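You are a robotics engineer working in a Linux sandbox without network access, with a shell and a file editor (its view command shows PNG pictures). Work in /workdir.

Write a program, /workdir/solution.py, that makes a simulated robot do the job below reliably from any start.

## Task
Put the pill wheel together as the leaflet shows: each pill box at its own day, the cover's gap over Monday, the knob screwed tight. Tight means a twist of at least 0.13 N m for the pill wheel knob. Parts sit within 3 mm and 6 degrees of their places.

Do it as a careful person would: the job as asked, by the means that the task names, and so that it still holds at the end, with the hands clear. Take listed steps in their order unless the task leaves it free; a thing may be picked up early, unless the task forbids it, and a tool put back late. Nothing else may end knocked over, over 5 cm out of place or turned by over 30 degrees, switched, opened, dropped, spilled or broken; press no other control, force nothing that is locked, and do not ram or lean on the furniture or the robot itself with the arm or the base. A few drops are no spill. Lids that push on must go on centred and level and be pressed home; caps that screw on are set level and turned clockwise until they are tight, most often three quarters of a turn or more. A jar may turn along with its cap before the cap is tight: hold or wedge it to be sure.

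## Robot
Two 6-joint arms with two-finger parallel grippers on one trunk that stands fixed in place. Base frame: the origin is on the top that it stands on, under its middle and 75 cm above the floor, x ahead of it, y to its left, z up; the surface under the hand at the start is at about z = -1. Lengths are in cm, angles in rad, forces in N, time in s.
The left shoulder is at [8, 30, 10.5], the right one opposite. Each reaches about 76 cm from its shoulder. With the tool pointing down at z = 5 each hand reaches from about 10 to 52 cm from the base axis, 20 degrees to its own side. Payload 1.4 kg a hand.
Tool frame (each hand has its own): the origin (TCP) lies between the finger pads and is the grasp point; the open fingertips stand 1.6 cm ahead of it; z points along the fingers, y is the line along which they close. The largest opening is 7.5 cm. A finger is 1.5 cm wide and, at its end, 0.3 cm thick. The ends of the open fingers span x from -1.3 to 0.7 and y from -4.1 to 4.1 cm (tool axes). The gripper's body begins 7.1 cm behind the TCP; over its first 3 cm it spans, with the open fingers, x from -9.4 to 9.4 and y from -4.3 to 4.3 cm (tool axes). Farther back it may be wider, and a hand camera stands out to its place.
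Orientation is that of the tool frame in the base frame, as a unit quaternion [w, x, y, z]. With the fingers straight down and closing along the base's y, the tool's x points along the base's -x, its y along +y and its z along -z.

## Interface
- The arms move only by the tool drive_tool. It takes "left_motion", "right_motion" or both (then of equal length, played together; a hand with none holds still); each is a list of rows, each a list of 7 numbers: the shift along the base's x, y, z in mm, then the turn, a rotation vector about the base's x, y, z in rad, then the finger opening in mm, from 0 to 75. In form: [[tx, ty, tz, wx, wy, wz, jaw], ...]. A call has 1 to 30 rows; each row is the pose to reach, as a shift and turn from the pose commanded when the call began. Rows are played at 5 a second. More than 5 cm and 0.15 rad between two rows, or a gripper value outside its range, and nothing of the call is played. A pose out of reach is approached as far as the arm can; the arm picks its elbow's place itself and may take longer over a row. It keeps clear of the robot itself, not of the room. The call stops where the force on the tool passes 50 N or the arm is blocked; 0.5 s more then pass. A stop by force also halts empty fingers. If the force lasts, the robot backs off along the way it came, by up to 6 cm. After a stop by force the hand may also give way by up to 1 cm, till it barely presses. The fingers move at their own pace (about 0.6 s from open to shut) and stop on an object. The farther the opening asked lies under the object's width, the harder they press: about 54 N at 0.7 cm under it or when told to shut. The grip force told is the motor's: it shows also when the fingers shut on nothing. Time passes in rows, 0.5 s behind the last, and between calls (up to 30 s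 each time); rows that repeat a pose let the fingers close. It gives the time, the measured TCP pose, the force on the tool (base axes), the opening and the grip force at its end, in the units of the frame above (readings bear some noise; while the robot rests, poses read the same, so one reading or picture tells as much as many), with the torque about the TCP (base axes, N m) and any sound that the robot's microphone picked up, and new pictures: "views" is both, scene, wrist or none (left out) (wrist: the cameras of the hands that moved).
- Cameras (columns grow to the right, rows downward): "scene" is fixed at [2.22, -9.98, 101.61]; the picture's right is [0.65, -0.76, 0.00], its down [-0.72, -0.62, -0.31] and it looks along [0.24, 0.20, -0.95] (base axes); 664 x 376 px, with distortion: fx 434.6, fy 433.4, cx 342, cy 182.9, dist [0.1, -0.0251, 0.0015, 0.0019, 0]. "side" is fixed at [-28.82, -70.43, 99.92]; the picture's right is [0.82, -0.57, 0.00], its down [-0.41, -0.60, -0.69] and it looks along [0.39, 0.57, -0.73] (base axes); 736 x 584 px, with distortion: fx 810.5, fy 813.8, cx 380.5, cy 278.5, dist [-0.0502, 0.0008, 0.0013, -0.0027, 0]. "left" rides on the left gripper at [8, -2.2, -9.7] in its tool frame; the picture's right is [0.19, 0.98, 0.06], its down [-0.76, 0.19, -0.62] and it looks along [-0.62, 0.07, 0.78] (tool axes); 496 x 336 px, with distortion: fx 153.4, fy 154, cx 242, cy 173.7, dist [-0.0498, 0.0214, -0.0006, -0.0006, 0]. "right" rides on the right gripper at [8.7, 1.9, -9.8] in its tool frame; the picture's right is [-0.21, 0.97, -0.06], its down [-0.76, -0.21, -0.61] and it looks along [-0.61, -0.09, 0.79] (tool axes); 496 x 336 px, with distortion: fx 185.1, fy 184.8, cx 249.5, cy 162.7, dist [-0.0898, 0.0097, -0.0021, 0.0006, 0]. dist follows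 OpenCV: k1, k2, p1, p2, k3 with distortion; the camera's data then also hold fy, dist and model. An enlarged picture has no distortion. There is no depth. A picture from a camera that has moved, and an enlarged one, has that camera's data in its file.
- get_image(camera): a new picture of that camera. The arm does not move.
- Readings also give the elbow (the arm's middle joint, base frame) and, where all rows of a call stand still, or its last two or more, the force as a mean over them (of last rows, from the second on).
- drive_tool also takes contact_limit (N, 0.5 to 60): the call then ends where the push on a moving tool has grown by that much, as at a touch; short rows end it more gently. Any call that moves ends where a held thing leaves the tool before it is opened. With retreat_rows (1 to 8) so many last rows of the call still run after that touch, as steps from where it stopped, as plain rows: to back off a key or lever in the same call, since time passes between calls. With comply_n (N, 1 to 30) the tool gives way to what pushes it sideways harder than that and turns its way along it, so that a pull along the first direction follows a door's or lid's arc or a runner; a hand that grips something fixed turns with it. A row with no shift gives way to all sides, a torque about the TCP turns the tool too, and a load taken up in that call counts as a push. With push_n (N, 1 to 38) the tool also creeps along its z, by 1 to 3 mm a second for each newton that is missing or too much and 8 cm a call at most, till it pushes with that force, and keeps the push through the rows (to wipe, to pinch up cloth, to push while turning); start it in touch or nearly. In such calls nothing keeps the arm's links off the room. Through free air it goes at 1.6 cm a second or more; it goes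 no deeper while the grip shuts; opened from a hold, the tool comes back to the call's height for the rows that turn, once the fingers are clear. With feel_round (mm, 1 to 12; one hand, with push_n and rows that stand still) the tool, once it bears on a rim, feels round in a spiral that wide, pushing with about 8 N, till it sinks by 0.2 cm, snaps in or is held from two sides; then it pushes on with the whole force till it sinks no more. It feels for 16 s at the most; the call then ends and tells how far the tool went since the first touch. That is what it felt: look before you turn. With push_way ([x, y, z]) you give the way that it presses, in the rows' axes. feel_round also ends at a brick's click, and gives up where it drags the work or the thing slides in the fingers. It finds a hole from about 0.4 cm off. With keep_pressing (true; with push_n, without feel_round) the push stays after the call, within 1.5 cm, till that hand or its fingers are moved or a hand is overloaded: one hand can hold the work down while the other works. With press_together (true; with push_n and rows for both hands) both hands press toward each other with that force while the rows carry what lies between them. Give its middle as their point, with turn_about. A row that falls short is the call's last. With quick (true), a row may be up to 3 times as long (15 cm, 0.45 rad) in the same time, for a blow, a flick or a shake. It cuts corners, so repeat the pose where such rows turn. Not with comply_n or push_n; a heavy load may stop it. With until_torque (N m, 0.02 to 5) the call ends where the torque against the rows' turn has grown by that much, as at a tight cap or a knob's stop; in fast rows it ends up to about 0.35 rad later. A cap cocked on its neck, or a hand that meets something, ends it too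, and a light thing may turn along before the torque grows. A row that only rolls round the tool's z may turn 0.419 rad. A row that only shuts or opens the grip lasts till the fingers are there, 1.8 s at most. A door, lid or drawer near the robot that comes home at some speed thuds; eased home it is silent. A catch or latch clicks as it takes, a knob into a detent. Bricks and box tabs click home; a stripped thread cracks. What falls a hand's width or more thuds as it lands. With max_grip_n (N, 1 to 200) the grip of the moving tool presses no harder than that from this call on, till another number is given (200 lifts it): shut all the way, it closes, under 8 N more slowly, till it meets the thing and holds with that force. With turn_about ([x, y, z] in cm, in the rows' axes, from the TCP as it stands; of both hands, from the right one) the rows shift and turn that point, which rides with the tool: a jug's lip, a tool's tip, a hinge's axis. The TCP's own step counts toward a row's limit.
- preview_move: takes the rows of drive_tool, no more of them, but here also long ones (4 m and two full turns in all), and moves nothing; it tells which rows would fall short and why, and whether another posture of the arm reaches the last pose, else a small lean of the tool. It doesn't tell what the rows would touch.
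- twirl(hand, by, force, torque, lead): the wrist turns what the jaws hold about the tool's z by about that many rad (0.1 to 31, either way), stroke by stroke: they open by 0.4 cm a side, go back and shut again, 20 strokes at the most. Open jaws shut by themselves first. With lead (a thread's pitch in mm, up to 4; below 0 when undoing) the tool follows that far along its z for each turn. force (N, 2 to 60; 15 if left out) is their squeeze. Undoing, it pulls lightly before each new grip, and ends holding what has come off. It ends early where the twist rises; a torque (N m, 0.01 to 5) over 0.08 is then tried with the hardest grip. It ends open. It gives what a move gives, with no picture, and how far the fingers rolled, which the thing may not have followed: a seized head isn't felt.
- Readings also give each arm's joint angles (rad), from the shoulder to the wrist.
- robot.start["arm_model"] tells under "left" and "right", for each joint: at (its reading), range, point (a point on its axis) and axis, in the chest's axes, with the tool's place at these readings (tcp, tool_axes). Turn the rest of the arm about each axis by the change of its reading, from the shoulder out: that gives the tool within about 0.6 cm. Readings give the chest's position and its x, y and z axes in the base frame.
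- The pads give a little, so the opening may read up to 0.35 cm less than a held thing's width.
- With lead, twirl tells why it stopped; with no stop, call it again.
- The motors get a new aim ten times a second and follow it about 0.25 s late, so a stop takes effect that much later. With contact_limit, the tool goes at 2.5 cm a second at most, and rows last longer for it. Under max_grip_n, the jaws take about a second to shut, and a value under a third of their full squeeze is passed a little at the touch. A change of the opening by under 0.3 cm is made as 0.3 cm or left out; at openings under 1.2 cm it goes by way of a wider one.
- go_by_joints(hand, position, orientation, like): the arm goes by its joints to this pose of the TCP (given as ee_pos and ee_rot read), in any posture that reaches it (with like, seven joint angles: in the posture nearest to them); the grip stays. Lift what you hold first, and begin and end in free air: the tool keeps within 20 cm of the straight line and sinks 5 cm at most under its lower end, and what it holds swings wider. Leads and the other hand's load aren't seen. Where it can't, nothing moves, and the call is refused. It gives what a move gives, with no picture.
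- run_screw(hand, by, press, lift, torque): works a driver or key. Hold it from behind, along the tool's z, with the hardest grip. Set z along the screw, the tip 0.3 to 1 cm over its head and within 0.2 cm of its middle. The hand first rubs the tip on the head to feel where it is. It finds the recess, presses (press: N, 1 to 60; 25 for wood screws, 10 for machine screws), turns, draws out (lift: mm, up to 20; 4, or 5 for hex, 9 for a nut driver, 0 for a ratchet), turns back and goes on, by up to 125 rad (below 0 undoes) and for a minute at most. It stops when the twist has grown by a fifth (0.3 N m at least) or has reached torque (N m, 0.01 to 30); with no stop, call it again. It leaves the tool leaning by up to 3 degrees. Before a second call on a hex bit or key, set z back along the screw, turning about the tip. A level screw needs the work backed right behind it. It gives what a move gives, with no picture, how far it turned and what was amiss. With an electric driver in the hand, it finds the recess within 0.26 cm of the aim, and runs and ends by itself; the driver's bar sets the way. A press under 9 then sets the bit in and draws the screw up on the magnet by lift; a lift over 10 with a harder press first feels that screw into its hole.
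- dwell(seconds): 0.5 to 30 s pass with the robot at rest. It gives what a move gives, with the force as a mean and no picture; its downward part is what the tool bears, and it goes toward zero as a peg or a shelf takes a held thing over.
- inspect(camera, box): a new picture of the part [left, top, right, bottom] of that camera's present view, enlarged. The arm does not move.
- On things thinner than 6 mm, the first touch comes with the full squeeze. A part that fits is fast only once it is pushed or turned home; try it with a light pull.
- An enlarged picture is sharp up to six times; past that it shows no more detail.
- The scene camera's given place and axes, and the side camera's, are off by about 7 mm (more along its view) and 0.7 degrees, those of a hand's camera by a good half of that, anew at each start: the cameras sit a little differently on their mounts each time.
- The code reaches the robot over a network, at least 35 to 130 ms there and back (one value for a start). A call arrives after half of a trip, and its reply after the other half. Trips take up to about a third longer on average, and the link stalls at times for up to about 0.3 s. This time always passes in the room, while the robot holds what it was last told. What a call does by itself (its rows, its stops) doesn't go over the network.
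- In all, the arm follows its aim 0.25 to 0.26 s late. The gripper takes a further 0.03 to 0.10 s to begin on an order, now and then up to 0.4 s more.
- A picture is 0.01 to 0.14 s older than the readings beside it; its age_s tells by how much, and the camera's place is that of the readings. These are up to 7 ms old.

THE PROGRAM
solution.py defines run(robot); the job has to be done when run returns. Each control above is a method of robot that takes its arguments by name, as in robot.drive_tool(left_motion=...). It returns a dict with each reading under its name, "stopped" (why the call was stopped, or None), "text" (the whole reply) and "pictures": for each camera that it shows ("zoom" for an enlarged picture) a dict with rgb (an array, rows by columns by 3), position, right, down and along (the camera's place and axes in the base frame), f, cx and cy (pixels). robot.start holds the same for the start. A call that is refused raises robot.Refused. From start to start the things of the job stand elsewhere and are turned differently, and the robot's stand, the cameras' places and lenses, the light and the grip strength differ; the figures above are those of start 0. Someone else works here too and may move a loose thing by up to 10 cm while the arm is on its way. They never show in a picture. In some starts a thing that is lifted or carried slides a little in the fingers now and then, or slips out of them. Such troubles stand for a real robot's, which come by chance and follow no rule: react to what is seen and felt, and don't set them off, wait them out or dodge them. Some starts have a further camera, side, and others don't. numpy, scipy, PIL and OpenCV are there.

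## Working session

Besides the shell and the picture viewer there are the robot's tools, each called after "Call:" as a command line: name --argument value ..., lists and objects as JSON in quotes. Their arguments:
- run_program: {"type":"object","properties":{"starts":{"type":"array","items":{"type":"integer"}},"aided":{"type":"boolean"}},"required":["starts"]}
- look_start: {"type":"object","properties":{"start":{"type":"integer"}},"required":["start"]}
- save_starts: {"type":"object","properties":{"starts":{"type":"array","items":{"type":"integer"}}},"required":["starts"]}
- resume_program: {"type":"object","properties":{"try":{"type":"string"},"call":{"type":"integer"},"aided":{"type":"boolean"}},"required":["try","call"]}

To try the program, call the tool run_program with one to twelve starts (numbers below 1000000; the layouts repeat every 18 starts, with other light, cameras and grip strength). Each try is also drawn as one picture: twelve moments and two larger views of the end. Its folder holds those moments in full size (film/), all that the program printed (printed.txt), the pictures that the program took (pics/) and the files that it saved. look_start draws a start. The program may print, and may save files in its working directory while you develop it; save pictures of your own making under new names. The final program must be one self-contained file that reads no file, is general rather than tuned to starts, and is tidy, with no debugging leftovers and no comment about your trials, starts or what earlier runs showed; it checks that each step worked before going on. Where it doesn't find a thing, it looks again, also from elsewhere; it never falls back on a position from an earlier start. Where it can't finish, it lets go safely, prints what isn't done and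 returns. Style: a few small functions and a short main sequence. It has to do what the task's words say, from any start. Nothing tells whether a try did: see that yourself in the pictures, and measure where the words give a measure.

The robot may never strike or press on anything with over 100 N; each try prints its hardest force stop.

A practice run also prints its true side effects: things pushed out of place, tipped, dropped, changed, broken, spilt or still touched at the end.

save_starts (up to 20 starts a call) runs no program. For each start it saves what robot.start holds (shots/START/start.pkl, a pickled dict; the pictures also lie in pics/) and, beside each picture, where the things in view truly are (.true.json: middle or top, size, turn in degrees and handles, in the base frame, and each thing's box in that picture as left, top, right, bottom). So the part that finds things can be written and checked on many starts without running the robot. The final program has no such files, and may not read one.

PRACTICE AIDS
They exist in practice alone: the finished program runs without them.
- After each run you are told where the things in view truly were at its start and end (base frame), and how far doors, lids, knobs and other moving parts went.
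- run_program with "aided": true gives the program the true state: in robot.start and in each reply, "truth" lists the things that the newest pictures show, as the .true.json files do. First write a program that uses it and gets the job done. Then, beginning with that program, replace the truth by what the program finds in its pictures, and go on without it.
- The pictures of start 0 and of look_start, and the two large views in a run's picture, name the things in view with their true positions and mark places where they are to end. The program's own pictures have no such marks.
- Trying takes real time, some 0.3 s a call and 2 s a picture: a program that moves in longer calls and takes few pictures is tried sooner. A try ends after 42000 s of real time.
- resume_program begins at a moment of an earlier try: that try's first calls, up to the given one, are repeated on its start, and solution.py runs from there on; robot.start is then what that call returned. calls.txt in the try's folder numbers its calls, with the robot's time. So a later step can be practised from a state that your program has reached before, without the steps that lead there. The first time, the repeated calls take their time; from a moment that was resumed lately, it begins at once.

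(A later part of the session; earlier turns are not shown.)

```bash
cd /workdir && cat src/p3_arm.py src/p4_bench.py
```

```text
# ---------------------------------------------------------------- an arm

SLOW = 0.12  # share of the full pace


class Arm(Eye):
    """Kinematics, hand camera and friction-compensated motion of one arm."""

    JOINTS = [0, 1, 3, 4, 5, 6]

    def __init__(self, robot, name):
        super().__init__(robot, name)
        model, chest = robot.start["arm_model"][name], np.array(robot.start["chest position"])
        self.zero, self.range, self.points, axes = (
            np.array(model[key])[self.JOINTS] for key in ("at", "range", "point", "axis"))
        self.points += chest
        self.axes = axes / norm(axes, axis=1, keepdims=True)
        self.home = pose(model["tcp"] + chest, Rotation.from_matrix(np.transpose(model["tool_axes"])).as_rotvec())
        self.foot = self.points[0, :2]
        self.bias = np.zeros(6)  # true joint angles less their readings
        self.lag = np.array([[-6, -21, -19, -9, -7, -9], [6, 19, 12, 8, 7, 9]]) / 1000  # going down, going up
        self.take(robot.start)
        self.aim, self.aim_known, self.jaw = self.q, False, 7.5
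        self.mount = inv(self.tool) @ self.lens.pose
        self.load = self.hold = None  # the part in the fingers, and its pose in the tool's frame

    def take(self, reply):
        """Takes over a reply; the joint angles are refined by the pose read with them."""
        w, *xyz = reply[self.name + "_ee_rot"]
        read = pose(reply[self.name + "_ee_pos"], Rotation.from_quat([*xyz, w]).as_rotvec())
        angles = np.array(reply[self.name + "_joint angles"])[self.JOINTS]
        tool, places, axes = self.chain(angles)
        weights = np.repeat([0.04, 0.6], 3)
        slopes = np.c_[np.cross(axes, tool[:3, 3] - places), axes] * weights
        self.reading = angles + np.linalg.solve(slopes @ slopes.T + np.eye(6), slopes @ (difference(read, tool) * weights))
        self.gap, self.reply = reply[self.name + "_finger_gap"], reply

    @property
    def q(self):
        return self.reading + self.bias

    @property
    def tool(self):
        return self.chain(self.q)[0]

    @property
    def camera(self):
        return self.tool @ self.mount

    def chain(self, q):
        """The tool's pose, and each joint's place and axis, for one or many postures."""
        frame, places, axes = np.broadcast_to(np.eye(4), (*q.shape[:-1], 4, 4)), [], []
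        for angle, point, axis in zip(np.moveaxis(q - self.zero, -1, 0), self.points, self.axes):
            places.append(frame[..., :3, :3] @ point + frame[..., :3, 3])
            axes.append(frame[..., :3, :3] @ axis)
            screw = np.zeros((4, 4))
            screw[:3, :3], screw[:3, 3] = np.cross(np.eye(3), axis), np.cross(point, axis)
            angle = np.asarray(angle)[..., None, None]
            frame = frame @ (np.eye(4) + np.sin(angle) * screw + (1 - np.cos(angle)) * (screw @ screw))
        return frame @ self.home, np.stack(places, -2), np.stack(axes, -2)

    def solve(self, goals, seed=None, bounded=True, margin=0.03):
        """Postures nearest to the goals, position first, and whether each goal is reached."""
        low, high = self.range.T + self.bias + [[margin], [-margin]]
        low[2] = 0.45 + 2 * margin  # short of a straight elbow
        q = np.zeros((len(goals), 6)) + ([0, 0.5, 1.4, 1.2, np.pi / 2, 0] if seed is None else seed)
        if seed is None:
            bearing = np.angle((goals[:, :2, 3] - self.foot) @ (1, 1j))
            roll = np.angle(goals[:, :2, 1] @ (1, 1j) * np.exp(-1j * (bearing + np.pi / 2)))
            q[:, 0], q[:, 5] = bearing * self.axes[0, 2], roll * self.axes[5, 2]
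        weights = np.array([1, 1, 1, 4, 4, 4])
        for _ in range(12):
            tool, places, axes = self.chain(q)
            error = difference(goals, tool) * weights
            slopes = np.concatenate([np.cross(axes, tool[:, None, :3, 3] - places), axes], 2) * weights
            step = np.linalg.solve(slopes @ slopes.swapaxes(1, 2) + 0.2 * np.eye(6), slopes @ error[..., None])[..., 0]
            if bounded:
                slopes[((q <= low) & (step < 0)) | ((q >= high) & (step > 0))] = 0
                step = np.linalg.solve(slopes @ slopes.swapaxes(1, 2) + 0.2 * np.eye(6), slopes @ error[..., None])[..., 0]
            q = q + step / np.maximum(1, abs(step).max(1, keepdims=True) / 0.5)
            q = np.clip(q, low, high) if bounded else q
        return q, norm(error, axis=1) < 0.03

    def posture(self, goal):
        return self.solve(goal[None], self.q)[0][0]

    def between(self, a, b, pace=1.0):
        """Postures from a to b that lie a row apart."""
        tools = self.chain(np.linspace(a, b, 9))[0]
        steps = difference(tools[1:], tools[:-1])
        rows = 8 * max(norm(steps[:, :3], axis=1).max() / 4, norm(steps[:, 3:], axis=1).max() / 0.14)
        return list(np.linspace(a, b, 2 + int(rows / pace))[1:])

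    def drive(self, aims, **options):
        """Sends the motors through these aims, given as joint readings."""
        for first in range(0, len(aims), 21):
            part = np.array(aims[first:first + 21])
            steps = difference(self.chain(part)[0], self.chain(self.aim)[0]) * (10, 10, 10, 1, 1, 1)
            rows = np.c_[steps, np.full(len(part), 10 * self.jaw)].tolist()
            self.take(self.robot.drive_tool(**{self.name + "_motion": rows}, views="none", **options))
            self.aim = part[-1]
            if self.reply["stopped"]:
                self.aim, self.aim_known = self.reading, False
                raise Setback(f"the {self.name} arm was stopped: {self.reply['stopped']}")

    def follow(self, postures, pace=1.0):
        """Goes through the postures, each joint led by as much as its friction holds it back."""
        aims, here = [self.aim], self.reading
        for goal in np.asarray(postures) - self.bias:
            way = goal - here
            lead = np.where(abs(way) < 0.0008, self.lag.mean(0), np.where(way > 0, self.lag[1], self.lag[0]))
            for row in self.between(here, goal, pace):
                aims += self.between(aims[-1], row + lead)
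            here = goal
        self.drive(aims[1:] + aims[-1:] * 2)

    def feel_friction(self):
        """Turns all joints to and fro in free air, to find how far they trail and where the motors aim."""
        start, leads = self.q, []
        for step in (-0.05, 0):
            self.follow([start + step], 3 * SLOW)
            leads.append(self.aim - self.reading)
        error = np.mean(leads, 0) - self.lag.mean(0)
        self.aim, self.lag, self.aim_known = self.aim - error, leads - error, True

    def settle(self, target, learning):
        """Goes slowly to a posture in free air, and learns from how far each joint falls short."""
        way = target - self.q
        self.follow([target], SLOW)
        short = np.clip(target - self.q, -0.006, 0.006) * (abs(way) > 0.001)
        self.lag[(way > 0).astype(int), np.arange(6)] += learning * short

    def move(self, goal, within=None):
        """Goes slowly to a nearby pose; in free air it corrects till it is `within` that many cm."""
        target = self.posture(goal)
        if not within:
            return self.follow([target], SLOW)
        for _ in range(4):
            self.settle(target, 0.35)
            if norm(difference(self.chain(target)[0], self.tool) * (1, 1, 0.6, 6, 6, 12)) < within:
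                return

    def reach_for(self, point):
        """The posture that brings the load to a point by the shoulder and the wrist's two bends alone."""
        q, joints = self.q, [1, 3, 4]
        for _ in range(3):
            tool, places, axes = self.chain(q)
            load = (tool @ self.hold)[:3, 3]
            q[joints] += np.linalg.solve(np.cross(axes[joints], load - places[joints]).T, point - load)
        return q

    def trim(self, point):
        """Bends the wrist till the shoulder alone would lower the load onto the point."""
        for _ in range(12):
            way = (self.reach_for(point) - self.q) * (0, 0, 0, 1, 1, 0)
            way[abs(way) < 0.0014] = 0
            if not way.any():
                return
            self.settle(self.q + way, 0.5)

    def set_jaw(self, opening, force=20):
        self.jaw = float(np.clip(opening, 0, 7.5))
        self.drive([self.aim] * 4, max_grip_n=force)

    def screens(self):
        fingers = [finger_sections(self.gap, side, 0.12) for side in (1, -1)]
        bodies = [np.vstack(pair) for finger in fingers for pair in zip(finger, finger[1:])]
        return [apply(inv(self.mount), body) for body in bodies + [prism(rectangle(-9.4, 0.8, -5, 5), -6.5, -10)]]

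    def outline(self, q, gap):
        """Points on the wrist, the camera and the fingers, for each posture and opening."""
        tool, places, _ = self.chain(q)
        wrist = apply(tool, [(-4.4, 0, -16.6)])[:, 0]
        motors = np.stack([wrist, places[:, 3], wrist + 1.9 * (places[:, 4] - wrist)], 1)
        points = [(motors[:, :, None] + prism(arc(4.0)[::8], -2.5)).reshape(len(q), 18, 3),
                  apply(tool @ self.mount, list(product((-1.5, 1.5), (-1.5, 1.5), (-2.6, 0.2))))]
        for side in (1, -1):
            sections = finger_sections(0, side)
            finger = np.vstack([a + (b - a) * t for a, b in zip(sections, sections[1:]) for t in (0, 0.25, 0.5, 0.75)])
            points.append(apply(tool, finger) + side * np.reshape(gap, (-1, 1, 1)) / 2 * tool[:, None, :3, 1])
        return np.concatenate(points, 1)


# ---------------------------------------------------------------- the workplace

CELL, CORNER, GRID = 0.2, np.array([-40.0, -100.0]), (1000, 750)  # maps of the table; rows go along y


def cells(points):
    return (np.asarray(points)[..., :2] - CORNER) / CELL


class Bench:
    """The arms, and what is known of the things on the table."""

    def __init__(self, robot):
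        self.robot = robot
        self.arms = [Arm(robot, "left"), Arm(robot, "right")]
        self.boxes = [Part(f"{day} box", "box", colour) for day, colour in DAYS.items()]
        self.cover, self.knob = Part("cover", "cover", TEAL), Part("knob", "knob", TEAL)
        self.parts = [*self.boxes, self.cover, self.knob]
        self.scene = Eye(robot, "scene")
        self.table, self.scale, self.white = -0.5, 0.97, WHITE
        self.wheel = self.leaflet = self.overview = None
        self.ground = [arm.foot for arm in self.arms]  # places known to lie on the table
        self.calibrated = False

    def seat(self, part):
        """Where a part belongs, in the wheel's frame."""
        if part.kind == "box":
            return yawed(-self.boxes.index(part) * SECTOR) @ pose(self.scale * np.array([BOX_RADIUS, 0, FLOOR]))
        return pose((0, 0, self.scale * (SHOULDER + (HUB_HEIGHT if part is self.knob else 0))))

    def body(self, part):
        return SHAPES[part.kind] * self.scale

    def extent(self, part):
        return COVER_DISC * self.scale if part is self.cover else self.body(part)

    def offset(self, part):
        """Where a part was last seen, in the frame of its seat."""
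        return inv(self.wheel @ self.seat(part)) @ part.pose

    def wheel_bodies(self, but=None):
        seated = [part for part in self.parts if part.seated and part is not but]
        return [body * self.scale for body in WHEEL_BODIES] + [apply(self.seat(p), 1.03 * self.body(p)) for p in seated]

    def loose(self, but=None):
        held = [arm.load for arm in self.arms]
        return [part for part in self.parts if part.pose is not None and not part.seated and part not in (but, *held)]

    def missing(self):
        return [part for part in self.parts if part.pose is None]

    def lean(self, frame):
        """How far a part that rests there may be tipped."""
        return 0.01 if frame[2, 3] < self.table + 0.8 else 0.15


class Relief:
    """A height map of everything that a hand must keep clear of."""

    def __init__(self, bench, but=None):
        bodies = [prism(arc(6.5), 70)] + [prism(arc(6.0) + arm.foot, 15) for arm in bench.arms]
        bodies += [prism(rectangle(-4.2, 4.2, -10.5, 10.5) + arm.foot, 2.5) for arm in bench.arms]
        bodies += [apply(part.pose, bench.body(part)) for part in bench.loose(but)]
        if bench.cover.seated:
            bodies.append(apply(bench.wheel @ bench.seat(bench.cover), COVER_DISC * bench.scale))
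        elif bench.cover in bench.loose(but):
            bodies.append(apply(bench.cover.pose, COVER_DISC * bench.scale))
        if bench.wheel is not None:
            bodies += [apply(bench.wheel, body) for body in (PLATE * bench.scale, *bench.wheel_bodies(but))]
        if bench.leaflet is not None:
            bodies += [apply(bench.leaflet, layer) for layer in LEAFLET]
        heights = np.full(GRID, bench.table, np.float32)
        for body in sorted(bodies, key=lambda body: body[:, 2].max()):
            cv2.fillConvexPoly(heights, cv2.convexHull(np.rint(cells(body)).astype(np.int32)), body[:, 2].max())
        self.layers = np.array([cv2.dilate(heights, cv2.getStructuringElement(cv2.MORPH_ELLIPSE, (size, size))) + above
                                for size, above in ((1, 0.0), (7, 0.3), (19, 1.0))])

    def heights(self, points, layer=0):
        column, row = np.moveaxis(np.clip(np.rint(cells(points)).astype(int), 0, np.array(GRID[::-1]) - 1), -1, 0)
        return self.layers[layer, row, column]

    def crowding(self, points):
        """A price for each set of points that grows as they come near to things or into them."""
        return (20, 3, 1) @ (self.heights(points, slice(None)) - points[..., 2]).max(-1).clip(0, 1.5)


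def travel(bench, arm, target, low=None):
    """Goes to a posture by the shortest way that clears everything, rising and drawing in as needed."""
    relief, ends = Relief(bench), np.array([arm.q, target])
    tools = arm.chain(ends)[0]
    outward = tools[:, :2, 3] - arm.foot
    ways = []
    for height, reach in product((0, 7, 9, 11, 13, 15, 19, 24), (90, 36, 28, 20)):
        goals = tools.copy()
        goals[:, 2, 3] = np.maximum(goals[:, 2, 3], bench.table + height)
        lifted = arm.solve(goals, ends)[0]
        goals[:, :2, 3] = arm.foot + outward * np.minimum(1, reach / norm(outward, axis=1, keepdims=True))
        drawn = arm.solve(goals, lifted)[0]
        way = np.array([ends[0], lifted[0], *drawn, lifted[1], ends[1]])
        postures = np.linspace(way[:-1], way[1:], 40, axis=1).reshape(-1, 6)
        points = arm.outline(postures, max(arm.gap, arm.jaw))
        if arm.load:
            load = np.vstack([bench.extent(arm.load) * (share, share, 1) for share in (1, 0.7, 0.35)])
            points = np.concatenate([points, apply(arm.chain(postures)[0] @ arm.hold, load)], 1)
        steps = norm(np.diff(points, axis=0), axis=2).max(1)
        ways.append((steps @ (1 + 4 * relief.crowding(points[1:])), way))
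    way = min(ways, key=lambda entry: entry[0])[1]
    arm.follow([b for a, b in zip(way[:-2], way[1:-1]) if min(abs(b - a).max(), abs(b - target).max()) > 0.02] + [target])


def park(bench, arm, bearing=1.9):
    """Folds the arm and swings it out to its own side."""
    target = np.array([bearing * np.sign(arm.foot[1]) * arm.axes[0, 2], -0.15, 1.85, 1.35, np.pi / 2, 0])
    if abs(target - arm.q).max() > 0.15:
        travel(bench, arm, target)


def approach(bench, arm, goal):
    for other in bench.arms:
        if other is not arm:
            park(bench, other)
    travel(bench, arm, arm.solve(goal[None])[0][0])


# ---------------------------------------------------------------- measuring with the hand cameras

def measure(eye, guess, extent, edges, bodies, reach, spread, turns):
    """Fits a thing near `guess` in a new picture; `bodies` are those that may hide it, in its frame."""
    view = eye.look(apply(guess, np.vstack([extent + step for step in (reach + 0.3) * np.r_[np.eye(3), -np.eye(3)]])))
    screens, start, fits = eye.screens(), inv(eye.camera) @ guess, []

    def model(frame):
        return edges(frame), screens + [apply(frame, body) for body in bodies]

    for farther in np.array([0, -0.5, 0.5]) * reach / norm(start[:3, 3]):
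        fits.append(fit(view, pose(farther * start[:3, 3]) @ start, model, reach, spread, turns))
        if fits[-1][1] > 0.75:
            break
    frame, share = max(fits, key=lambda entry: entry[1])
    return eye.camera @ frame, share


def see_wheel(bench, eye, reach=1.0):
    days = [day for day, box in enumerate(bench.boxes) if not box.seated]
    bodies = bench.wheel_bodies()
    bodies += [apply(inv(bench.wheel) @ arm.tool @ arm.hold, 1.05 * bench.body(arm.load)) for arm in bench.arms if arm.load]
    found, share = measure(eye, bench.wheel, PLATE * bench.scale, lambda frame: wheel_edges(bench.scale, frame, days),
                           bodies, reach, (1, 1, 1, 0.03, 0.03, 0.1), (0, -0.08, 0.08))
    if share < 0.5:
        raise Setback("the wheel is not where it was")
    bench.wheel = found


def see_part(bench, eye, part, guess, reach=1.2, lean=0.01, swing=0.12):
    """Measures a part that lies within `reach` of the guess, and is tipped and turned by about `lean` and `swing`."""
    bodies = [apply(other.pose, bench.body(other)) for other in bench.loose(part)]
    bodies += [apply(bench.wheel, body) for body in bench.wheel_bodies(part)]
    swing, step = {"box": (swing, 0.12), "cover": (swing, 0.06), "knob": (0.32, 0.16)}[part.kind]
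    turns = np.arange(-swing, swing + 0.01, step)
    found, share = measure(eye, guess, bench.extent(part), lambda frame: part_edges(part, bench.scale, frame),
                           [apply(inv(guess), body) for body in bodies], reach, (0.5, 0.5, 0.3, lean, lean, 0.2), turns)
    if share < 0.55:
        raise Setback(f"the {part.name} is not where it should be")
    part.pose = found


def see_load(bench, arm):
    """Measures how the part sits in the fingers."""
    see_part(bench, arm, arm.load, arm.tool @ arm.hold, 0.8, 0.03)
    arm.hold = inv(arm.tool) @ arm.load.pose


def find_mount(arm):
    """Corrects the hand camera's place on the tool by the open fingers' tips; tells whether they were seen."""
    edges = finger_edges(arm.gap)
    view = arm.look(apply(arm.tool, prism(rectangle(-2, 2, -5.5, 5.5), -1, 2.5)))
    frame, share = fit(view, inv(arm.mount), lambda _: (edges, []), 1.0, (0.4, 0.4, 0.4, 1e-4, 1e-4, 0.003))
    if share > 0.7:
        arm.mount = inv(frame)
    return share > 0.7


def gaze(bench, arm, swing, height):
    """A tool pose from which the hand camera sees the whole wheel past the fingers."""
    offset = bench.wheel[:2, 3] - arm.foot
    back = max(11.0, norm(offset) - 32)
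    sight = yawed(np.arctan2(*offset[::-1]) + 0.4 * swing, bench.wheel[:3, 3]) @ pose(
        (-back, 0, height), (0, np.pi - np.arctan2(back, height), 0))
    return sight @ yawed(-swing) @ pose(turn=(0, 0.25, 0)) @ pose(-arm.mount[:3, 3])


def sight_wheel(bench):
    """Views of the wheel, each as the index of the camera, the joint readings and the pose in the camera's frame."""
    wheel, sightings = bench.wheel, []
    for index, arm in enumerate(bench.arms):
        mounted = False
        for swing, height in ((0.8, 24), (0, 28), (-0.8, 24), (0.2, 22), (0.7, 27), (-0.2, 26), (-0.6, 28)):
            approach(bench, arm, gaze(bench, arm, swing, height))
            mounted = mounted or find_mount(arm)
            with suppress(Setback):
                see_wheel(bench, arm, 4.5)
                sightings.append((index, arm.reading, inv(arm.camera) @ bench.wheel))
            if len(sightings) == 4 * (index + 1):
                break
        else:
            raise Setback(f"the {arm.name} hand's camera does not find the wheel")
        bench.wheel = wheel
        park(bench, arm)
    with suppress(Setback):
        see_wheel(bench, bench.scene)
        sightings.append((2, None, inv(bench.scene.camera) @ bench.wheel))
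    return sightings


def calibrate(bench):
    """Finds the errors of joints and cameras, the table's height and the kit's scale from views of the wheel."""
    sightings, tips = sight_wheel(bench), pose((0, 0, 1))
    spread = [0.03] * 12 + ([0.06] * 3 + [0.005] * 3) * 2 + [0.45, 0.45, 0.8] + [0.007] * 3 + [3, 3, 0.5, 0.1, 0.05]
    noise = [[0.07] * 3 + [0.004] * 3] * 2 + [[0.05, 0.05, 0.3, 1, 1, 0.004]]

    def unpack(x):
        mounts = [tips @ pose(m[:3], m[3:]) @ inv(tips) @ arm.mount for m, arm in zip(x[12:24].reshape(2, 6), bench.arms)]
        mounts.append(bench.scene.mount @ pose(x[24:27], x[27:30]))
        wheel = yawed(yaw_of(bench.wheel) + x[33], x[30:33] + (*bench.wheel[:2, 3], bench.table))
        return x[:12].reshape(2, 6), mounts, wheel, 1 + x[34]

    def misses(x):
        biases, mounts, wheel, growth = unpack(x)
        rows = [x / spread]
        for index, reading, seen in sightings:
            stand = np.eye(4) if reading is None else bench.arms[index].chain(reading + biases[index])[0]
            miss = difference(inv(stand @ mounts[index]) @ wheel, seen) - np.r_[(growth - 1) * seen[:3, 3], 0, 0, 0]
            rows.append(miss / noise[index])
        return np.concatenate(rows)

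    result = least_squares(misses, np.zeros(35), loss="soft_l1", f_scale=2)
    if abs(result.fun).max() > 6:
        raise Setback("the views of the wheel disagree")
    biases, mounts, bench.wheel, growth = unpack(result.x)
    bench.table, bench.scale, bench.scene.mount = bench.wheel[2, 3], bench.scale * growth, mounts[2]
    for arm, bias, mount in zip(bench.arms, biases, mounts):
        arm.bias, arm.mount = bias, mount
    bench.calibrated = True
```

```bash
cd /workdir && cat src/p5_survey.py src/p6_plan.py
```

```text
# ---------------------------------------------------------------- finding the things

def tint(rgb, white=WHITE):
    """Hue and saturation, as the angle and the length of a complex number."""
    balanced = np.divide(rgb, white) + 0.01
    return balanced @ np.exp(2j * np.pi * np.arange(3) / 3) / balanced.max(-1)


class Overview:
    """All that a camera sees of the table, in which things are spotted by their colours."""

    STEP = 0.4
    PLACES = np.dstack(np.meshgrid(np.arange(-10, 85, STEP), np.arange(-90, 90, STEP)))

    def __init__(self, bench, eye):
        self.eye, self.view, self.frame, self.table = eye, eye.look(), inv(eye.camera), bench.table
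        wood = self.colour([(x, y, self.table) for x in range(10, 50) for y in range(-45, 46)])
        self.tints, self.lit = tint(self.view.rgb, bench.white), np.float32(self.view.rgb.max(2) > 0.3 * wood.max())
        unlike_wood = abs(self.tints - tint(wood, bench.white))
        self.wood = unlike_wood < 0.1
        self.white = abs(self.tints) < np.minimum(unlike_wood, 0.2)

    def colour(self, points):
        pixels = self.view.project(self.frame, points)
        shown = sample(self.view.rgb, pixels[None])[0][self.view.shows(pixels)]
        return np.median(shown if len(shown) else [WHITE], 0)

    def coloured(self, colour, shift, strength):
        """An image of how well each pixel matches a colour whose hue is shifted and whose saturation is scaled."""
        ratio = np.log(self.tints / (strength * tint(colour)) + 1e-9)
        return np.exp(-(ratio.real / 0.55) ** 2 - ((ratio.imag - shift) / 0.33) ** 2) * ~self.wood

    def read(self, image, places, height):
        """What the image shows at these places, that high over the table."""
        pixels = self.view.project(self.frame, np.insert(places, 2, self.table + height, -1))
        return sample(np.float32(image * self.lit), pixels) * self.view.shows(pixels)

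    def blank(self, frame, body):
        if frame is not None:
            outline = cv2.convexHull(self.view.project(self.frame @ frame, body).astype(np.int32))
            cv2.fillConvexPoly(self.lit, outline, 0)

    def search(self, marks, frames):
        """Slides marks, each (points, height, image, weight), over the table; gives the best score and frame."""
        charts = [weight / len(points) * self.read(image, self.PLACES, height) for points, height, image, weight in marks]
        tries = []
        for frame in frames:
            score = sum(np.roll(chart, -step, (1, 0)) for chart, mark in zip(charts, marks)
                        for step in np.rint(mark[0] @ frame[:2, :2].T / self.STEP).astype(int))
            _, best, _, cell = cv2.minMaxLoc(cv2.blur(score, (3, 3)))
            tries.append((best, pose((*self.PLACES[cell[::-1]], self.table)) @ frame))
        return max(tries, key=lambda entry: entry[0])


def spot_leaflet(overview):
    across, sides = np.linspace(-19, 19, 9), np.array([-1, 1])
    marks = [(np.c_[np.full(9, x), across], z, overview.white, weight) for x, z, weight in ((-0.8, 0, -0.5), (0.4, 0.8, 0.5))]
    marks += [(np.c_[np.full(2, LEAFLET_LEAN * z), half * sides], z, overview.white, weight / 3)
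              for z in (2, 8, 14) for half, weight in ((20.3, 0.5), (21.7, -0.5))]
    return overview.search(marks, [yawed(turn) @ np.diag([1, width, 1, 1])
                                   for turn in np.arange(-1.1, 1.1, 0.04) for width in np.arange(0.92, 1.1, 0.04)])


def spot_wheel(overview):
    marks = [(arc(8.65, -day * SECTOR - 0.15, -day * SECTOR + 0.15, 3), FLOOR, overview.coloured(colour, 0, 0.6), 0.1)
             for day, colour in enumerate(DAYS.values())]
    marks += [(LABEL_GAPS, FLOOR, overview.white, 0.3), (1.22 * LABEL_GAPS, FLOOR, overview.white, -0.3)]
    return overview.search(marks, [yawed(turn) @ np.diag([size, size, 1, 1])
                                   for turn in np.arange(0, 2 * np.pi, 0.1) for size in (0.91, 0.97, 1.03)])


def spot_part(bench, overview, part, image):
    """Spots a patch of the part's size in an image of where its colour shows."""
    size, *around = {"box": (1.6, 4.2), "cover": (1.4, 3.0, 4.5), "knob": (1.1, 2.8)}[part.kind]
    rings = [(size, image, 1), (around[0], overview.wood, 0.2)] + [(radius, image, -1.5) for radius in around]
    height = 0.8 * bench.body(part)[:, 2].max()
    score, spot = overview.search([(arc(r * bench.scale)[::3], height, *rest) for r, *rest in rings], [np.eye(4)])
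    return score, raised(spot, height)


def spot_parts(bench, overview):
    """The score and the place of each part; the boxes' hues may all be off by a shared shift."""
    tries = []
    for shift in np.linspace(-0.3, 0.3, 7):
        images = np.array([overview.coloured(colour, shift, 0.9) for colour in DAYS.values()])
        images = [*images * (images == images.max(0)), overview.white, overview.coloured(TEAL, 0, 0.8)]
        tries.append({part: spot_part(bench, overview, part, image) for part, image in zip(bench.parts, images)})
    return max(tries, key=lambda spots: sum(score for score, _ in spots.values()))


def lowered(eye, frame, height):
    """The level frame at that height which lies on the same line of sight, and how much farther away it is."""
    lens = eye.camera[:3, 3]
    stretch = (height - lens[2]) / (frame[2, 3] - lens[2])
    return yawed(yaw_of(frame), lens + stretch * (frame[:3, 3] - lens)), stretch


def overviews(bench):
    """From the scene camera, with the arms out of its way; then, as the arms swing round, from the hands too."""
    for bearing in (1.9, 2.5, 1.0, 0.2, -0.6):
        for arm in bench.arms:
            park(bench, arm, bearing)
        for eye in [bench.scene, *bench.arms] if bearing < 1.5 else [bench.scene]:
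            yield Overview(bench, eye)


def find_leaflet(bench):
    for overview in overviews(bench):
        score, frame = spot_leaflet(overview)
        if score > 0.55:
            bench.leaflet = frame
            return


def find_wheel(bench):
    for overview in overviews(bench):
        overview.blank(bench.leaflet, np.vstack(LEAFLET))
        score, frame = spot_wheel(overview)
        if score < 0.35:
            continue
        bench.scale = bench.scale if bench.calibrated else norm(frame[:, 0])
        bench.wheel = yawed(yaw_of(frame), frame[:3, 3])
        with suppress(Setback):
            see_wheel(bench, overview.eye)
            bench.white = overview.colour(apply(bench.wheel, prism(LABEL_GAPS, FLOOR) * bench.scale))
            bench.wheel, stretch = lowered(overview.eye, bench.wheel, bench.table)
            bench.scale *= 1 if bench.calibrated else stretch
            bench.ground += list(bench.wheel[:2, 3] + LABEL_GAPS)
            bench.overview = overview
            return
    raise Setback("the wheel is nowhere in sight")


def find_part(bench, overview, part, spot):
    """Measures a part that was spotted on the table or on the wheel."""
    height, support = spot[2, 3] - bench.table, np.median(Relief(bench).heights(spot[:2, 3] + arc(1.3)))
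    guess = raised(lowered(overview.eye, spot, support + height)[0], -height)
    if part.kind == "box":
        part.colour = overview.colour(apply(spot, prism(arc(1.5), 0)))
    see_part(bench, overview.eye, part, guess, 0.8, bench.lean(guess), np.pi)
    part.pose = lowered(overview.eye, part.pose, support)[0]
    bench.ground.append(part.pose[:2, 3])


def find_parts(bench):
    for part in bench.loose():
        part.pose = None
    for overview in overviews(bench):
        overview.blank(bench.leaflet, np.vstack(LEAFLET))
        spots = spot_parts(bench, overview)
        for part in bench.missing():
            score, spot = spots[part]
            if score >= max(0.5, *(rival for rival, place in spots.values() if norm(place - spot) < 3)):
                with suppress(Setback):
                    find_part(bench, overview, part, spot)
        if not bench.missing():
            return

# ---------------------------------------------------------------- choosing a hand, a grasp and a way

@dataclass
class Grasp:
    pose: np.ndarray  # of the tool, in the part's frame
    width: float
    price: float
    final: bool  # whether the part can be seated with it


def grasps(bench, part):
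    """Grasps from above, upright or leaning about the line along which the fingers close."""
    if part.kind == "box":  # from the inner side to the arc, or from a flank to the corner opposite
        slant = np.pi / 2 + SECTOR / 2
        lines = [((0, 0), 0, 4.32, True)]
        lines += [((0.25, -0.55 * side), side * slant, 5.4, False) for side in (1, -1)]
        tips, off_centre = BOX_HEIGHT * bench.scale - 1.6, 0.35
    else:
        width, count = (4.14, 8) if part is bench.cover else (3.35, 4)
        lines = [((0, 0), step * np.pi / count, width, True) for step in range(count)]
        tips, off_centre = 0.55, 0.0
    found = []
    for (middle, line, width, final), flip, lean in product(lines, (1, -1), np.radians(range(-50, 51, 10))):
        tool = yawed(line + flip * np.pi / 2, (*np.multiply(middle, bench.scale), 0)) @ pose(turn=(0, np.pi + lean, 0))
        tool = tool @ pose((off_centre if final else 0, 0, -0.8))
        tool = raised(tool, tips - apply(tool, finger_sections(0, 1)[0])[:, 2].min())
        found.append(Grasp(tool, width * bench.scale, 6 * lean ** 2 + abs(lean) + 2 * (not final), final))
    return found


def prices(arm, relief, places, choices, play):
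    """For each place of the part and each grasp: the price of having the hand there."""
    goals = (places[:, None] @ np.array([grasp.pose for grasp in choices])).reshape(-1, 4, 4)
    gaps = np.tile([grasp.width + play for grasp in choices], len(places))
    postures, reached = arm.solve(goals, margin=0.07)
    price = np.full(len(goals), np.inf)
    price[reached] = relief.crowding(arm.outline(postures[reached], gaps[reached])) + 0.1 * postures[reached, 5] ** 2
    return price.reshape(len(places), -1)


def seating_poses(bench, part):
    """For each way of seating the part, the poses that it goes through."""
    seat = bench.wheel @ bench.seat(part)
    if part is bench.knob:
        return np.array([[raised(seat, height) @ yawed(start - turn) for height, turn in ((2.2, 0), (0, 0), (1, 0.8), (1, 1.6))]
                         for start in np.arange(24) * np.pi / 12])
    return np.array([[raised(seat, height) for height in (0.4, 3.8 if part is bench.cover else 3.0)]])


def resting_places(bench, part, relief):
    """Free places on the table where the part can be set down to be taken again."""
    radius = 9.5 if part is bench.cover else 6.0
    ground = cv2.convexHull(np.float32(bench.ground))
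    spots = np.array([spot for spot in product(range(14, 49, 2), range(-56, 57, 2))
                      if cv2.pointPolygonTest(ground, spot, True) > -2], float)
    discs = spots[:, None] + np.vstack([arc(r) for r in np.arange(0, radius + 0.1, 1)])
    free = relief.crowding(np.insert(discs, 2, bench.table + 1.2, -1)) == 0
    spots = spots[free & (bench.overview.read(bench.overview.white, discs, 0).mean(1) < 0.02)]
    wishes = [(26, 0), *(arm.foot + (24, 0) for arm in bench.arms), part.pose[:2, 3]]
    chosen = {norm(spots - wish, axis=1).argmin() for wish in wishes if len(spots)}
    return [yawed(turn * np.pi / 6, (*spots[index], bench.table)) for index in chosen for turn in range(12)]


def plan(bench, part):
    """The next move of a part: the arm, the grasp, where it goes, and whether that is its seat."""
    if part.pose is None:
        raise Setback(f"the {part.name} is nowhere in sight")
    relief, choices, seatings = Relief(bench, but=part), grasps(bench, part), seating_poses(bench, part)
    places = np.array([part.pose, *resting_places(bench, part, relief)])
    own = np.tile([grasp.price for grasp in choices], 2) + 4
    there = np.hstack([prices(arm, relief, places, choices, 1.4) for arm in bench.arms])
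    seated = np.hstack([prices(arm, relief, seatings.reshape(-1, 4, 4), choices, 0.5) for arm in bench.arms])
    seated = seated.reshape(*seatings.shape[:2], -1).max(1) + np.tile([0 if g.final else np.inf for g in choices], 2)
    carry = 0.02 * norm(places[:, None, :2, 3] - places[:, :2, 3], axis=2)
    finishing = there + 2 * own - 4 + seated.min(0)
    moving = there[:, None] + there + own + carry[..., None]
    remaining = finishing.min(1)
    for _ in range(3):
        remaining = np.minimum(remaining, (moving.min(2) + remaining).min(1))
    if not np.isfinite(remaining[0]):
        raise Setback(f"no hand can bring the {part.name} to its seat")
    final = finishing[0].min() <= remaining[0]
    if final:
        best = finishing[0].argmin()
        goal = seatings[seated[:, best].argmin(), 0]
    else:
        place, best = np.unravel_index((moving[0] + remaining[:, None]).argmin(), there.shape)
        goal = places[place]
    return bench.arms[best // len(choices)], choices[best % len(choices)], goal, final



def spare_place(bench, arm):
    """The handiest place to set down what the arm holds."""
    relief = Relief(bench)
    places = np.array(resting_places(bench, arm.load, relief))
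    price = prices(arm, relief, places, [Grasp(inv(arm.hold), arm.gap, 0, False)], 1.4)[:, 0] if len(places) else [np.inf]
    if min(price) == np.inf:
        raise Setback(f"there is no place to set the {arm.load.name} down")
    return places[np.argmin(price)]
```

```bash
cd /workdir && cat src/p7_task.py; cat dev/dbg.py; cat dev/lg.sh; cat dev/resume.py dev/e1.py dev/mkresume.py | cut -c1-300
```

```text
# ---------------------------------------------------------------- handling the parts

def hover(bench, arm, part, grasp):
    """Looks at the part from close over it; tells whether it lies as the plan took it to."""
    planned = part.pose
    arm.jaw = min(7.5, grasp.width + 1.4)
    approach(bench, arm, raised(planned @ grasp.pose, 4.0))
    see_part(bench, arm, part, planned, 1.6, bench.lean(planned), 0.24)
    return norm(difference(part.pose, planned) / (2, 2, 2, 0.2, 0.2, 0.2)) < 1


def pick(bench, arm, part, grasp):
    arm.move(raised(part.pose @ grasp.pose, 2.2), within=0.3)
    see_part(bench, arm, part, part.pose, 0.8, bench.lean(part.pose))
    arm.move(part.pose @ grasp.pose, within=0.15)
    grip(arm, part, grasp)
    arm.load, arm.hold = part, inv(arm.tool) @ part.pose
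    arm.move(raised(arm.tool, 1.5))
    see_load(bench, arm)


def grip(arm, part, grasp):
    arm.set_jaw(0)
    if abs(arm.gap + 0.1 - grasp.width) > 0.5:
        raise Setback(f"the fingers missed the {part.name}")


def release(arm, play, lift=3.0):
    arm.set_jaw(arm.gap + play)
    arm.load = None
    arm.move(raised(arm.tool, lift))


def set_down(bench, arm, place):
    part = arm.load
    approach(bench, arm, raised(place, 1.5) @ inv(arm.hold))
    arm.move(raised(place, -0.1) @ inv(arm.hold))
    release(arm, 1.2)
    see_part(bench, arm, part, place)


def insert(bench, arm, seat, mouth, clear):
    """Lowers the held part from `clear` over its seat till it is past the seat's mouth, trying round about."""
    approach(bench, arm, bench.wheel @ raised(seat, clear) @ inv(arm.hold))
    see_load(bench, arm)
    see_wheel(bench, arm, 2.0)
    for attempt in range(10):
        arm.move(bench.wheel @ raised(seat, mouth + 0.5) @ inv(arm.hold), within=0.25)
        see_load(bench, arm)
        aside = arc(0.05 * np.sqrt(max(0, attempt - 1)), 2.4 * attempt, count=1)
        way = apply(seat, prism(aside, mouth, mouth - 0.5, mouth - 0.85))
        for _ in range(2):
            see_wheel(bench, arm)
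            arm.trim(apply(bench.wheel, way)[0])
        over = arm.q
        entered, inside = (arm.reach_for(point) for point in apply(bench.wheel, way[1:]))
        arm.follow([over + (entered - over) * (0, 1, 0, 0, 0, 0), inside], SLOW / 2)
        see_load(bench, arm)
        see_wheel(bench, arm)
        if bench.offset(arm.load)[2, 3] < mouth - 0.3:
            return
        arm.follow([over], SLOW)
    raise Setback(f"the {arm.load.name} does not go into its seat")


def put_in(bench, arm, goal):
    """Puts the held part into its seat; the knob is only set on the stud."""
    part, seat = arm.load, bench.seat(arm.load)
    if part is bench.knob:
        seat = seat @ yawed(yaw_of(inv(bench.wheel) @ goal))
    mouth = (WALL if part.kind == "box" else POST) * bench.scale - seat[2, 3]
    insert(bench, arm, seat, mouth, 2.8 if part is bench.knob else 4.5)
    if part is bench.cover:
        arm.move(bench.wheel @ raised(seat, 1.0) @ inv(arm.hold))
        see_load(bench, arm)
        see_wheel(bench, arm)
        arm.move(bench.wheel @ raised(seat, -0.1) @ inv(arm.hold))
    left = arm.tool @ arm.hold
    release(arm, 0.6 if part.kind == "box" else 1.2)
    see_wheel(bench, arm)
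    see_part(bench, arm, part, left, lean=0.1)


def in_place(bench, part):
    aside, high, tipped, turned = {"box": (0.5, 0.22, 0.13, 0.1), "cover": (0.3, 0.25, 0.05, 0.045),
                                   "knob": (0.3, 0.9, 0.15, np.inf)}[part.kind]
    offset = bench.offset(part)
    return norm(offset[:2, 3]) < aside and offset[2, 3] < high and tilt_of(offset) < tipped and abs(yaw_of(offset)) < turned


def install(bench, part):
    """Brings a part to its seat, by way of resting places where no single grasp will do."""
    for _ in range(10):
        arm, grasp, goal, final = plan(bench, part)
        if hover(bench, arm, part, grasp) and not in_place(bench, part):
            pick(bench, arm, part, grasp)
            (put_in if final else set_down)(bench, arm, goal)
        part.seated = in_place(bench, part)
        if part.seated:
            return
    raise Setback(f"the {part.name} does not stay in its seat")


def stroke(arm, grips, down, twists):
    """Turns the knob step by step, pressing the wheel onto the table; adds to the twists felt, and tells if it's tight."""
    press, stride = (1.2, 1) if down else (0.4, 3)
    for end in range(stride, len(grips), stride):
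        arm.follow(arm.solve(raised(grips[end - stride + 1:end + 1], -press), arm.q)[0])
        twist = arm.reply[arm.name + "_torque"][2]
        growth = twist - np.median(twists)
        twists.append(twist)
        if growth > TIGHT:
            break
        if down and growth > TIGHT / 2:
            press = 2.2
    arm.follow([arm.posture(grips[end])])
    return down and growth > TIGHT


def tighten(bench):
    """Screws the knob down in quarter turns, taking it anew for each, till the twist has grown enough."""
    knob, twists = bench.knob, [0.1] * 9
    knob.pose = bench.wheel @ raised(bench.seat(knob), 0.4)
    arm, grasp, goal, _ = plan(bench, knob)

    def grips():
        axis = bench.wheel @ raised(bench.seat(knob), bench.offset(knob)[2, 3] + 0.1)
        return np.array([axis @ yawed(yaw_of(inv(axis) @ goal) - turn) @ grasp.pose for turn in np.linspace(0, np.pi / 2, 10)])

    arm.jaw = grasp.width + 1.2
    approach(bench, arm, goal @ grasp.pose)
    for _ in range(40):
        see_wheel(bench, arm, 1.5)
        see_part(bench, arm, knob, grips()[0] @ inv(grasp.pose), 0.8)
        arm.move(grips()[0], within=0.2)
        grip(arm, knob, grasp)
        if stroke(arm, grips(), bench.offset(knob)[2, 3] < 0.2, twists):
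            return release(arm, 1.4)
        arm.set_jaw(grasp.width + 1.2)
        arm.follow(arm.solve(grips()[::-1], arm.q)[0])
    raise Setback("the knob does not get tight")


# ---------------------------------------------------------------- the job

def free_hands(bench):
    """Opens fingers that hold nothing loose, feels out an arm whose aim is not known, and parks both."""
    for arm in bench.arms:
        if arm.jaw == 0 and (arm.load is None or arm.gap < 1):
            release(arm, 1.0)
    for arm in sorted(bench.arms, key=lambda arm: not arm.aim_known):
        if not arm.aim_known:
            park(bench, arm, 0)
            arm.feel_friction()
        park(bench, arm)


def take_stock(bench):
    """Finds everything anew and sets down what is still held: at the start, and after a setback."""
    free_hands(bench)
    find_leaflet(bench)
    find_wheel(bench)
    if not bench.calibrated:
        calibrate(bench)
    find_parts(bench)
    for arm in bench.arms:
        if arm.load:
            set_down(bench, arm, spare_place(bench, arm))


def persist(bench, step):
    """Does a step, taking stock after each setback; tells whether it got done."""
    for attempt in range(7):
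        try:
            if attempt and step is not take_stock:
                take_stock(bench)
            step(bench)
            return True
        except (Setback, bench.robot.Refused) as setback:
            print(f"Looking again: {setback}.")
    return False


def run(robot):
    bench = Bench(robot)
    steps = {"finding the things": take_stock,
             **{f"seating the {part.name}": partial(install, part=part) for part in bench.parts},
             "tightening the knob": tighten,
             "clearing the hands": free_hands}
    for done, step in enumerate(steps.values()):
        if not persist(bench, step):
            persist(bench, take_stock)
            print("Not done:", ", ".join(list(steps)[done:]))
            return
    print("The pill wheel is put together.")

# ======== dev hooks
import time as _t, pickle as _pk, os as _os, traceback as _tb
_F=open('log.txt','w'); _S=dict(n=0,calls=0,t=0,truth={},t0=_t.time(),bench=None)
_os.makedirs('fit',exist_ok=True)
def LOG(*a): print(f"[{_S['calls']} {_S['t']:.0f}s]",*a,file=_F,flush=True)
def V(x,n=1): return '('+' '.join(f'{v:.{n}f}' for v in np.ravel(x))+')'
def D6(a,b): return V(difference(a,b)*(10,10,10,57.3,57.3,57.3))
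class _Rob:
    def __init__(s,r): s._r=r; s.start=r.start; s.Refused=r.Refused; s._see(r.start)
    def _see(s,o):
        _S['t']=o.get('t',_S['t'])
        for t in o.get('truth',[]): _S['truth'][t['name']]=t
    def __getattr__(s,n):
        def f(**k):
            o=getattr(s._r,n)(**k); _S['calls']+=1; s._see(o)
            snd=[l for l in o['text'].split('\n') if not l.startswith(('t:','left','right','chest')) and n not in('inspect','get_image') and l.strip()]
            if o.get('stopped') or snd: LOG('!!',n,o.get('stopped'),snd)
            return o
        return f
_fit=fit
def fit(view,guess,model,*a,**k):
    fr,sh=_fit(view,guess,model,*a,**k); _S['share']=sh
    im=cv2.resize(view.rgb[...,::-1].clip(0,255).astype(np.uint8),None,fx=1.5,fy=1.5)
    for T,c in((guess,(255,0,255)),(fr,(0,255,0))):
        for _,px,_,_ in visible_edges(view,T,*model(T)):
            for u in px[::2 if T is guess else 1]: cv2.circle(im,tuple(int(round(x)) for x in (u+.5)*1.5-.5),1,c,-1)
    cv2.putText(im,f"{_S['calls']} {sh:.2f}",(5,25),0,.8,(0,0,255),2); cv2.imwrite(f"fit/{_S['calls']:03d}.jpg",im,[1,80])
    return fr,sh
def _wrap(name,after=None,before=None):
    g=globals()[name]
    def f(*a,**k):
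        b=before(*a,**k) if before else None
        try: o=g(*a,**k)
        except Setback as e:
            if not getattr(e,'seen',0): LOG('SETBACK',name,e,f"share {_S.get('share',0):.2f}"); e.seen=1
            raise
        if after: after(o,b,*a,**k)
        return o
    globals()[name]=f
def _sp(o,b,bench,arm,part,guess,*a,**k):
    S=bench.wheel@bench.seat(part)
    LOG('  see',arm.name[0],part.name[:3],f"{_S['share']:.2f}",'d',D6(part.pose,guess),*(['seat',D6(inv(S)@part.pose,np.eye(4))] if norm(S[:2,3]-part.pose[:2,3])<3 else ['z',V(part.pose[2,3]-bench.table,2)]))
_wrap('see_part',_sp)
_wrap('see_wheel',lambda o,b,bench,arm,*a,**k:LOG('  wheel',f"{_S['share']:.2f}",'d',D6(bench.wheel,b),*(['load',D6(inv(bench.wheel@bench.seat(arm.load))@arm.tool@arm.hold,np.eye(4))] if getattr(arm,"load",0) else [])),lambda bench,*a,**k:bench.wheel)
_wrap('find_mount',lambda o,b,arm:LOG('mount',arm.name,f"{_S['share']:.2f}",D6(arm.mount,b)),lambda arm:arm.mount)
_wrap('calibrate',lambda o,b,bench:LOG('calib',[V(a.bias*1000,0) for a in bench.arms],'table',V(bench.table,2),'dia',V(bench.scale*19.6,2),'wheel',V(bench.wheel[:2,3]),V((np.degrees(yaw_of(bench.wheel))+270)%360-180)))
def _state(bench):
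    _pk.dump(dict(bench={k:v for k,v in vars(bench).items() if k in('table','scale','wheel','leaflet','ground','calibrated','white')},scene=bench.scene.mount,parts=[dict(vars(p)) for p in bench.parts],arms=[{k:v for k,v in vars(a).items() if k not in('robot','load','reply','lens')} for a in bench.arms],loads=[a.load and a.load.name for a in bench.arms],calls=_S['calls'],
        pics={c:{**p,'rgb':p['rgb'].shape} for c,p in bench.robot.start['pictures'].items()},start={k:v for k,v in bench.robot.start.items() if k not in('pictures','truth')}),open(f"fit/state{_S['calls']:03d}.pkl",'wb'))
_wrap('plan',lambda o,b,bench,part,*a,**k:LOG('PLAN',part.name,o[0].name,'from',V(part.pose[:3,3]),'lean',V(180-np.degrees(tilt_of(o[1].pose)),0),'w',V(o[1].width),'to',V(o[2][:3,3]),o[3]),lambda bench,*a,**k:_state(bench))
_wrap('pick',lambda o,b,bench,arm,part,g:LOG('  picked gap',arm.gap,'grip',arm.reply[arm.name+'_grasp_force'],'hold',D6(arm.hold,inv(g.pose))))
_run=run
def run(robot):
    try: _run(_Rob(robot))
    except BaseException: LOG(_tb.format_exc()); print(_tb.format_exc()[-300:])
    LOG('END real',round(_t.time()-_S['t0']))
_J=open('joints.txt','w'); _drive=Arm.drive
def _dr(s,aims,**k):
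    r=s.reading
    try: return _drive(s,aims,**k)
    finally: print(_S['calls'],s.name[0],len(aims),'moved',V((s.reading-r)*1000),'lead',V((s.aim-s.reading)*1000),'F',V(s.reply[s.name+'_wrist_force']),V(s.reply[s.name+'_torque'],2),file=_J,flush=True)
Arm.drive=_dr
_wrap('insert',lambda o,b,bench,arm,*a:(LOG('INSERTED',arm.load.name,_S['calls']-b),_state(bench)),lambda *a:_S['calls'])

_wrap('find_parts',lambda o,b,bench:LOG('SURVEY wheel',V(bench.wheel[:2,3]),V((np.degrees(yaw_of(bench.wheel))+270)%360-180),'dia',V(bench.scale*19.6,2),*[p.name[:2]+('?' if p.pose is None else V([*p.pose[:2,3],np.degrees(yaw_of(p.pose))])) for p in bench.parts if not p.seated]))
_wrap('stroke',lambda o,b,arm,g,d,tw:LOG('STROKE gap',arm.gap,d,V(tw[b:],2),o),lambda arm,g,d,tw:len(tw))
_wrap('install',lambda o,b,bench,part:LOG('SEATED',part.name,D6(bench.offset(part),np.eye(4))))
_ls=least_squares
def least_squares(*a,**k):
    r=_ls(*a,**k); LOG('calib resid max',V(abs(r.fun).max()),'at',abs(r.fun).argmax(),'of',len(r.fun),'rms',V(r.fun[35:].std(),2)); return r
_ff=Arm.feel_friction
def _ff2(s):
    a=s.lag; _ff(s); LOG('friction',s.name,V(s.lag*1000,0))
Arm.feel_friction=_ff2
def _truth(bench):
    th=_S['truth']
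    if not th: return
    T=lambda n:(lambda t:V([*t['centre'],t['yaw'],t['tilt']]))(th[n]) if n in th else '-'
    LOG('TRUTH  wheel',T('pill wheel base'),th.get('pill wheel base',{}).get('size',[0])[0],th.get('pill wheel base',{}).get('foot_top_z'),*[p.name[:2]+T(p.name.lower().replace('box','pill box') if p.kind=='box' else 'pill wheel '+p.name) for p in bench.parts if not p.seated])
_wrap('find_parts',lambda o,b,bench:_truth(bench))
grep -v "see [lrs]\|  wheel\|picked\|friction\|mount" /workdir/runs/$1/log.txt

import base64 as _b64, zlib as _zl
_ST=_pk.loads(_zl.decompress(_b64.b64decode("eJzNWmlAE0nT5r688EIFERYP8AC5lENCj6IGjaB4oawIIQwECAkkQU5dVBAiURCieKCrgq6o6/HiuuDVUddjvVdR1huUQ0CNwoLoorydmQlERIzf9+P75gcz013dXVVPPVU9HZK1Nh4bo0ZcyyVWYu0gnMtiS4hHAQvn4hKxETcmMireJoDF4+M2kTEcYRiTz2fGS8Q9A/g4i8cVCPkxLKEkRyLWJiQlYl1uMCmSI2GopUo81IMkaZK5EiuGOkO
def _restore(robot):
    robot.start={**_ST['start'],'pictures':{c:{**p,'rgb':np.zeros(p['rgb'],np.uint8)} for c,p in _ST['pics'].items()}}
    b=Bench(robot); vars(b).update(_ST['bench']); _S['calls']=_ST['calls']
    for p,d in zip(b.parts,_ST['parts']): vars(p).update(d)
    for a,d,l in zip(b.arms,_ST['arms'],_ST['loads']):
        vars(a).update(d); a.load=next((p for p in b.parts if p.name==l),None)
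    return b
_run=lambda robot: _go(_restore(robot))
def _run(robot):
    b=Bench(robot)
    for _ in range(3):
        try: take_stock(b); calibrate(b); survey(b); break
        except Setback: pass
    _state(b)
import sys,base64,zlib
b=base64.b64encode(zlib.compress(open(sys.argv[1],'rb').read())).decode()
open('/workdir/dev/resume.py','w').write(f'''
import base64 as _b64, zlib as _zl
_ST=_pk.loads(_zl.decompress(_b64.b64decode("{b}")))
def _restore(robot):
    robot.start={{**_ST['start'],'pictures':{{c:{{**p,'rgb':np.zeros(p['rgb'],np.uint8)}} for c,p in _ST['pics'].items()}}}}
    b=Bench(robot); vars(b).update(_ST['bench']); _S['calls']=_ST['calls']; b.scene.mount=_ST['scene']; b.overview=Overview(b,b.scene); b.overview.white&=False
    for p,d in zip(b.parts,_ST['parts']): vars(p).update(d)
    for a,d,l in zip(b.arms,_ST['arms'],_ST['loads']):
        vars(a).update(d); a.load=next((p for p in b.parts if p.name==l),None)
    return b
_run=lambda robot: _go(_restore(robot))
''')
```

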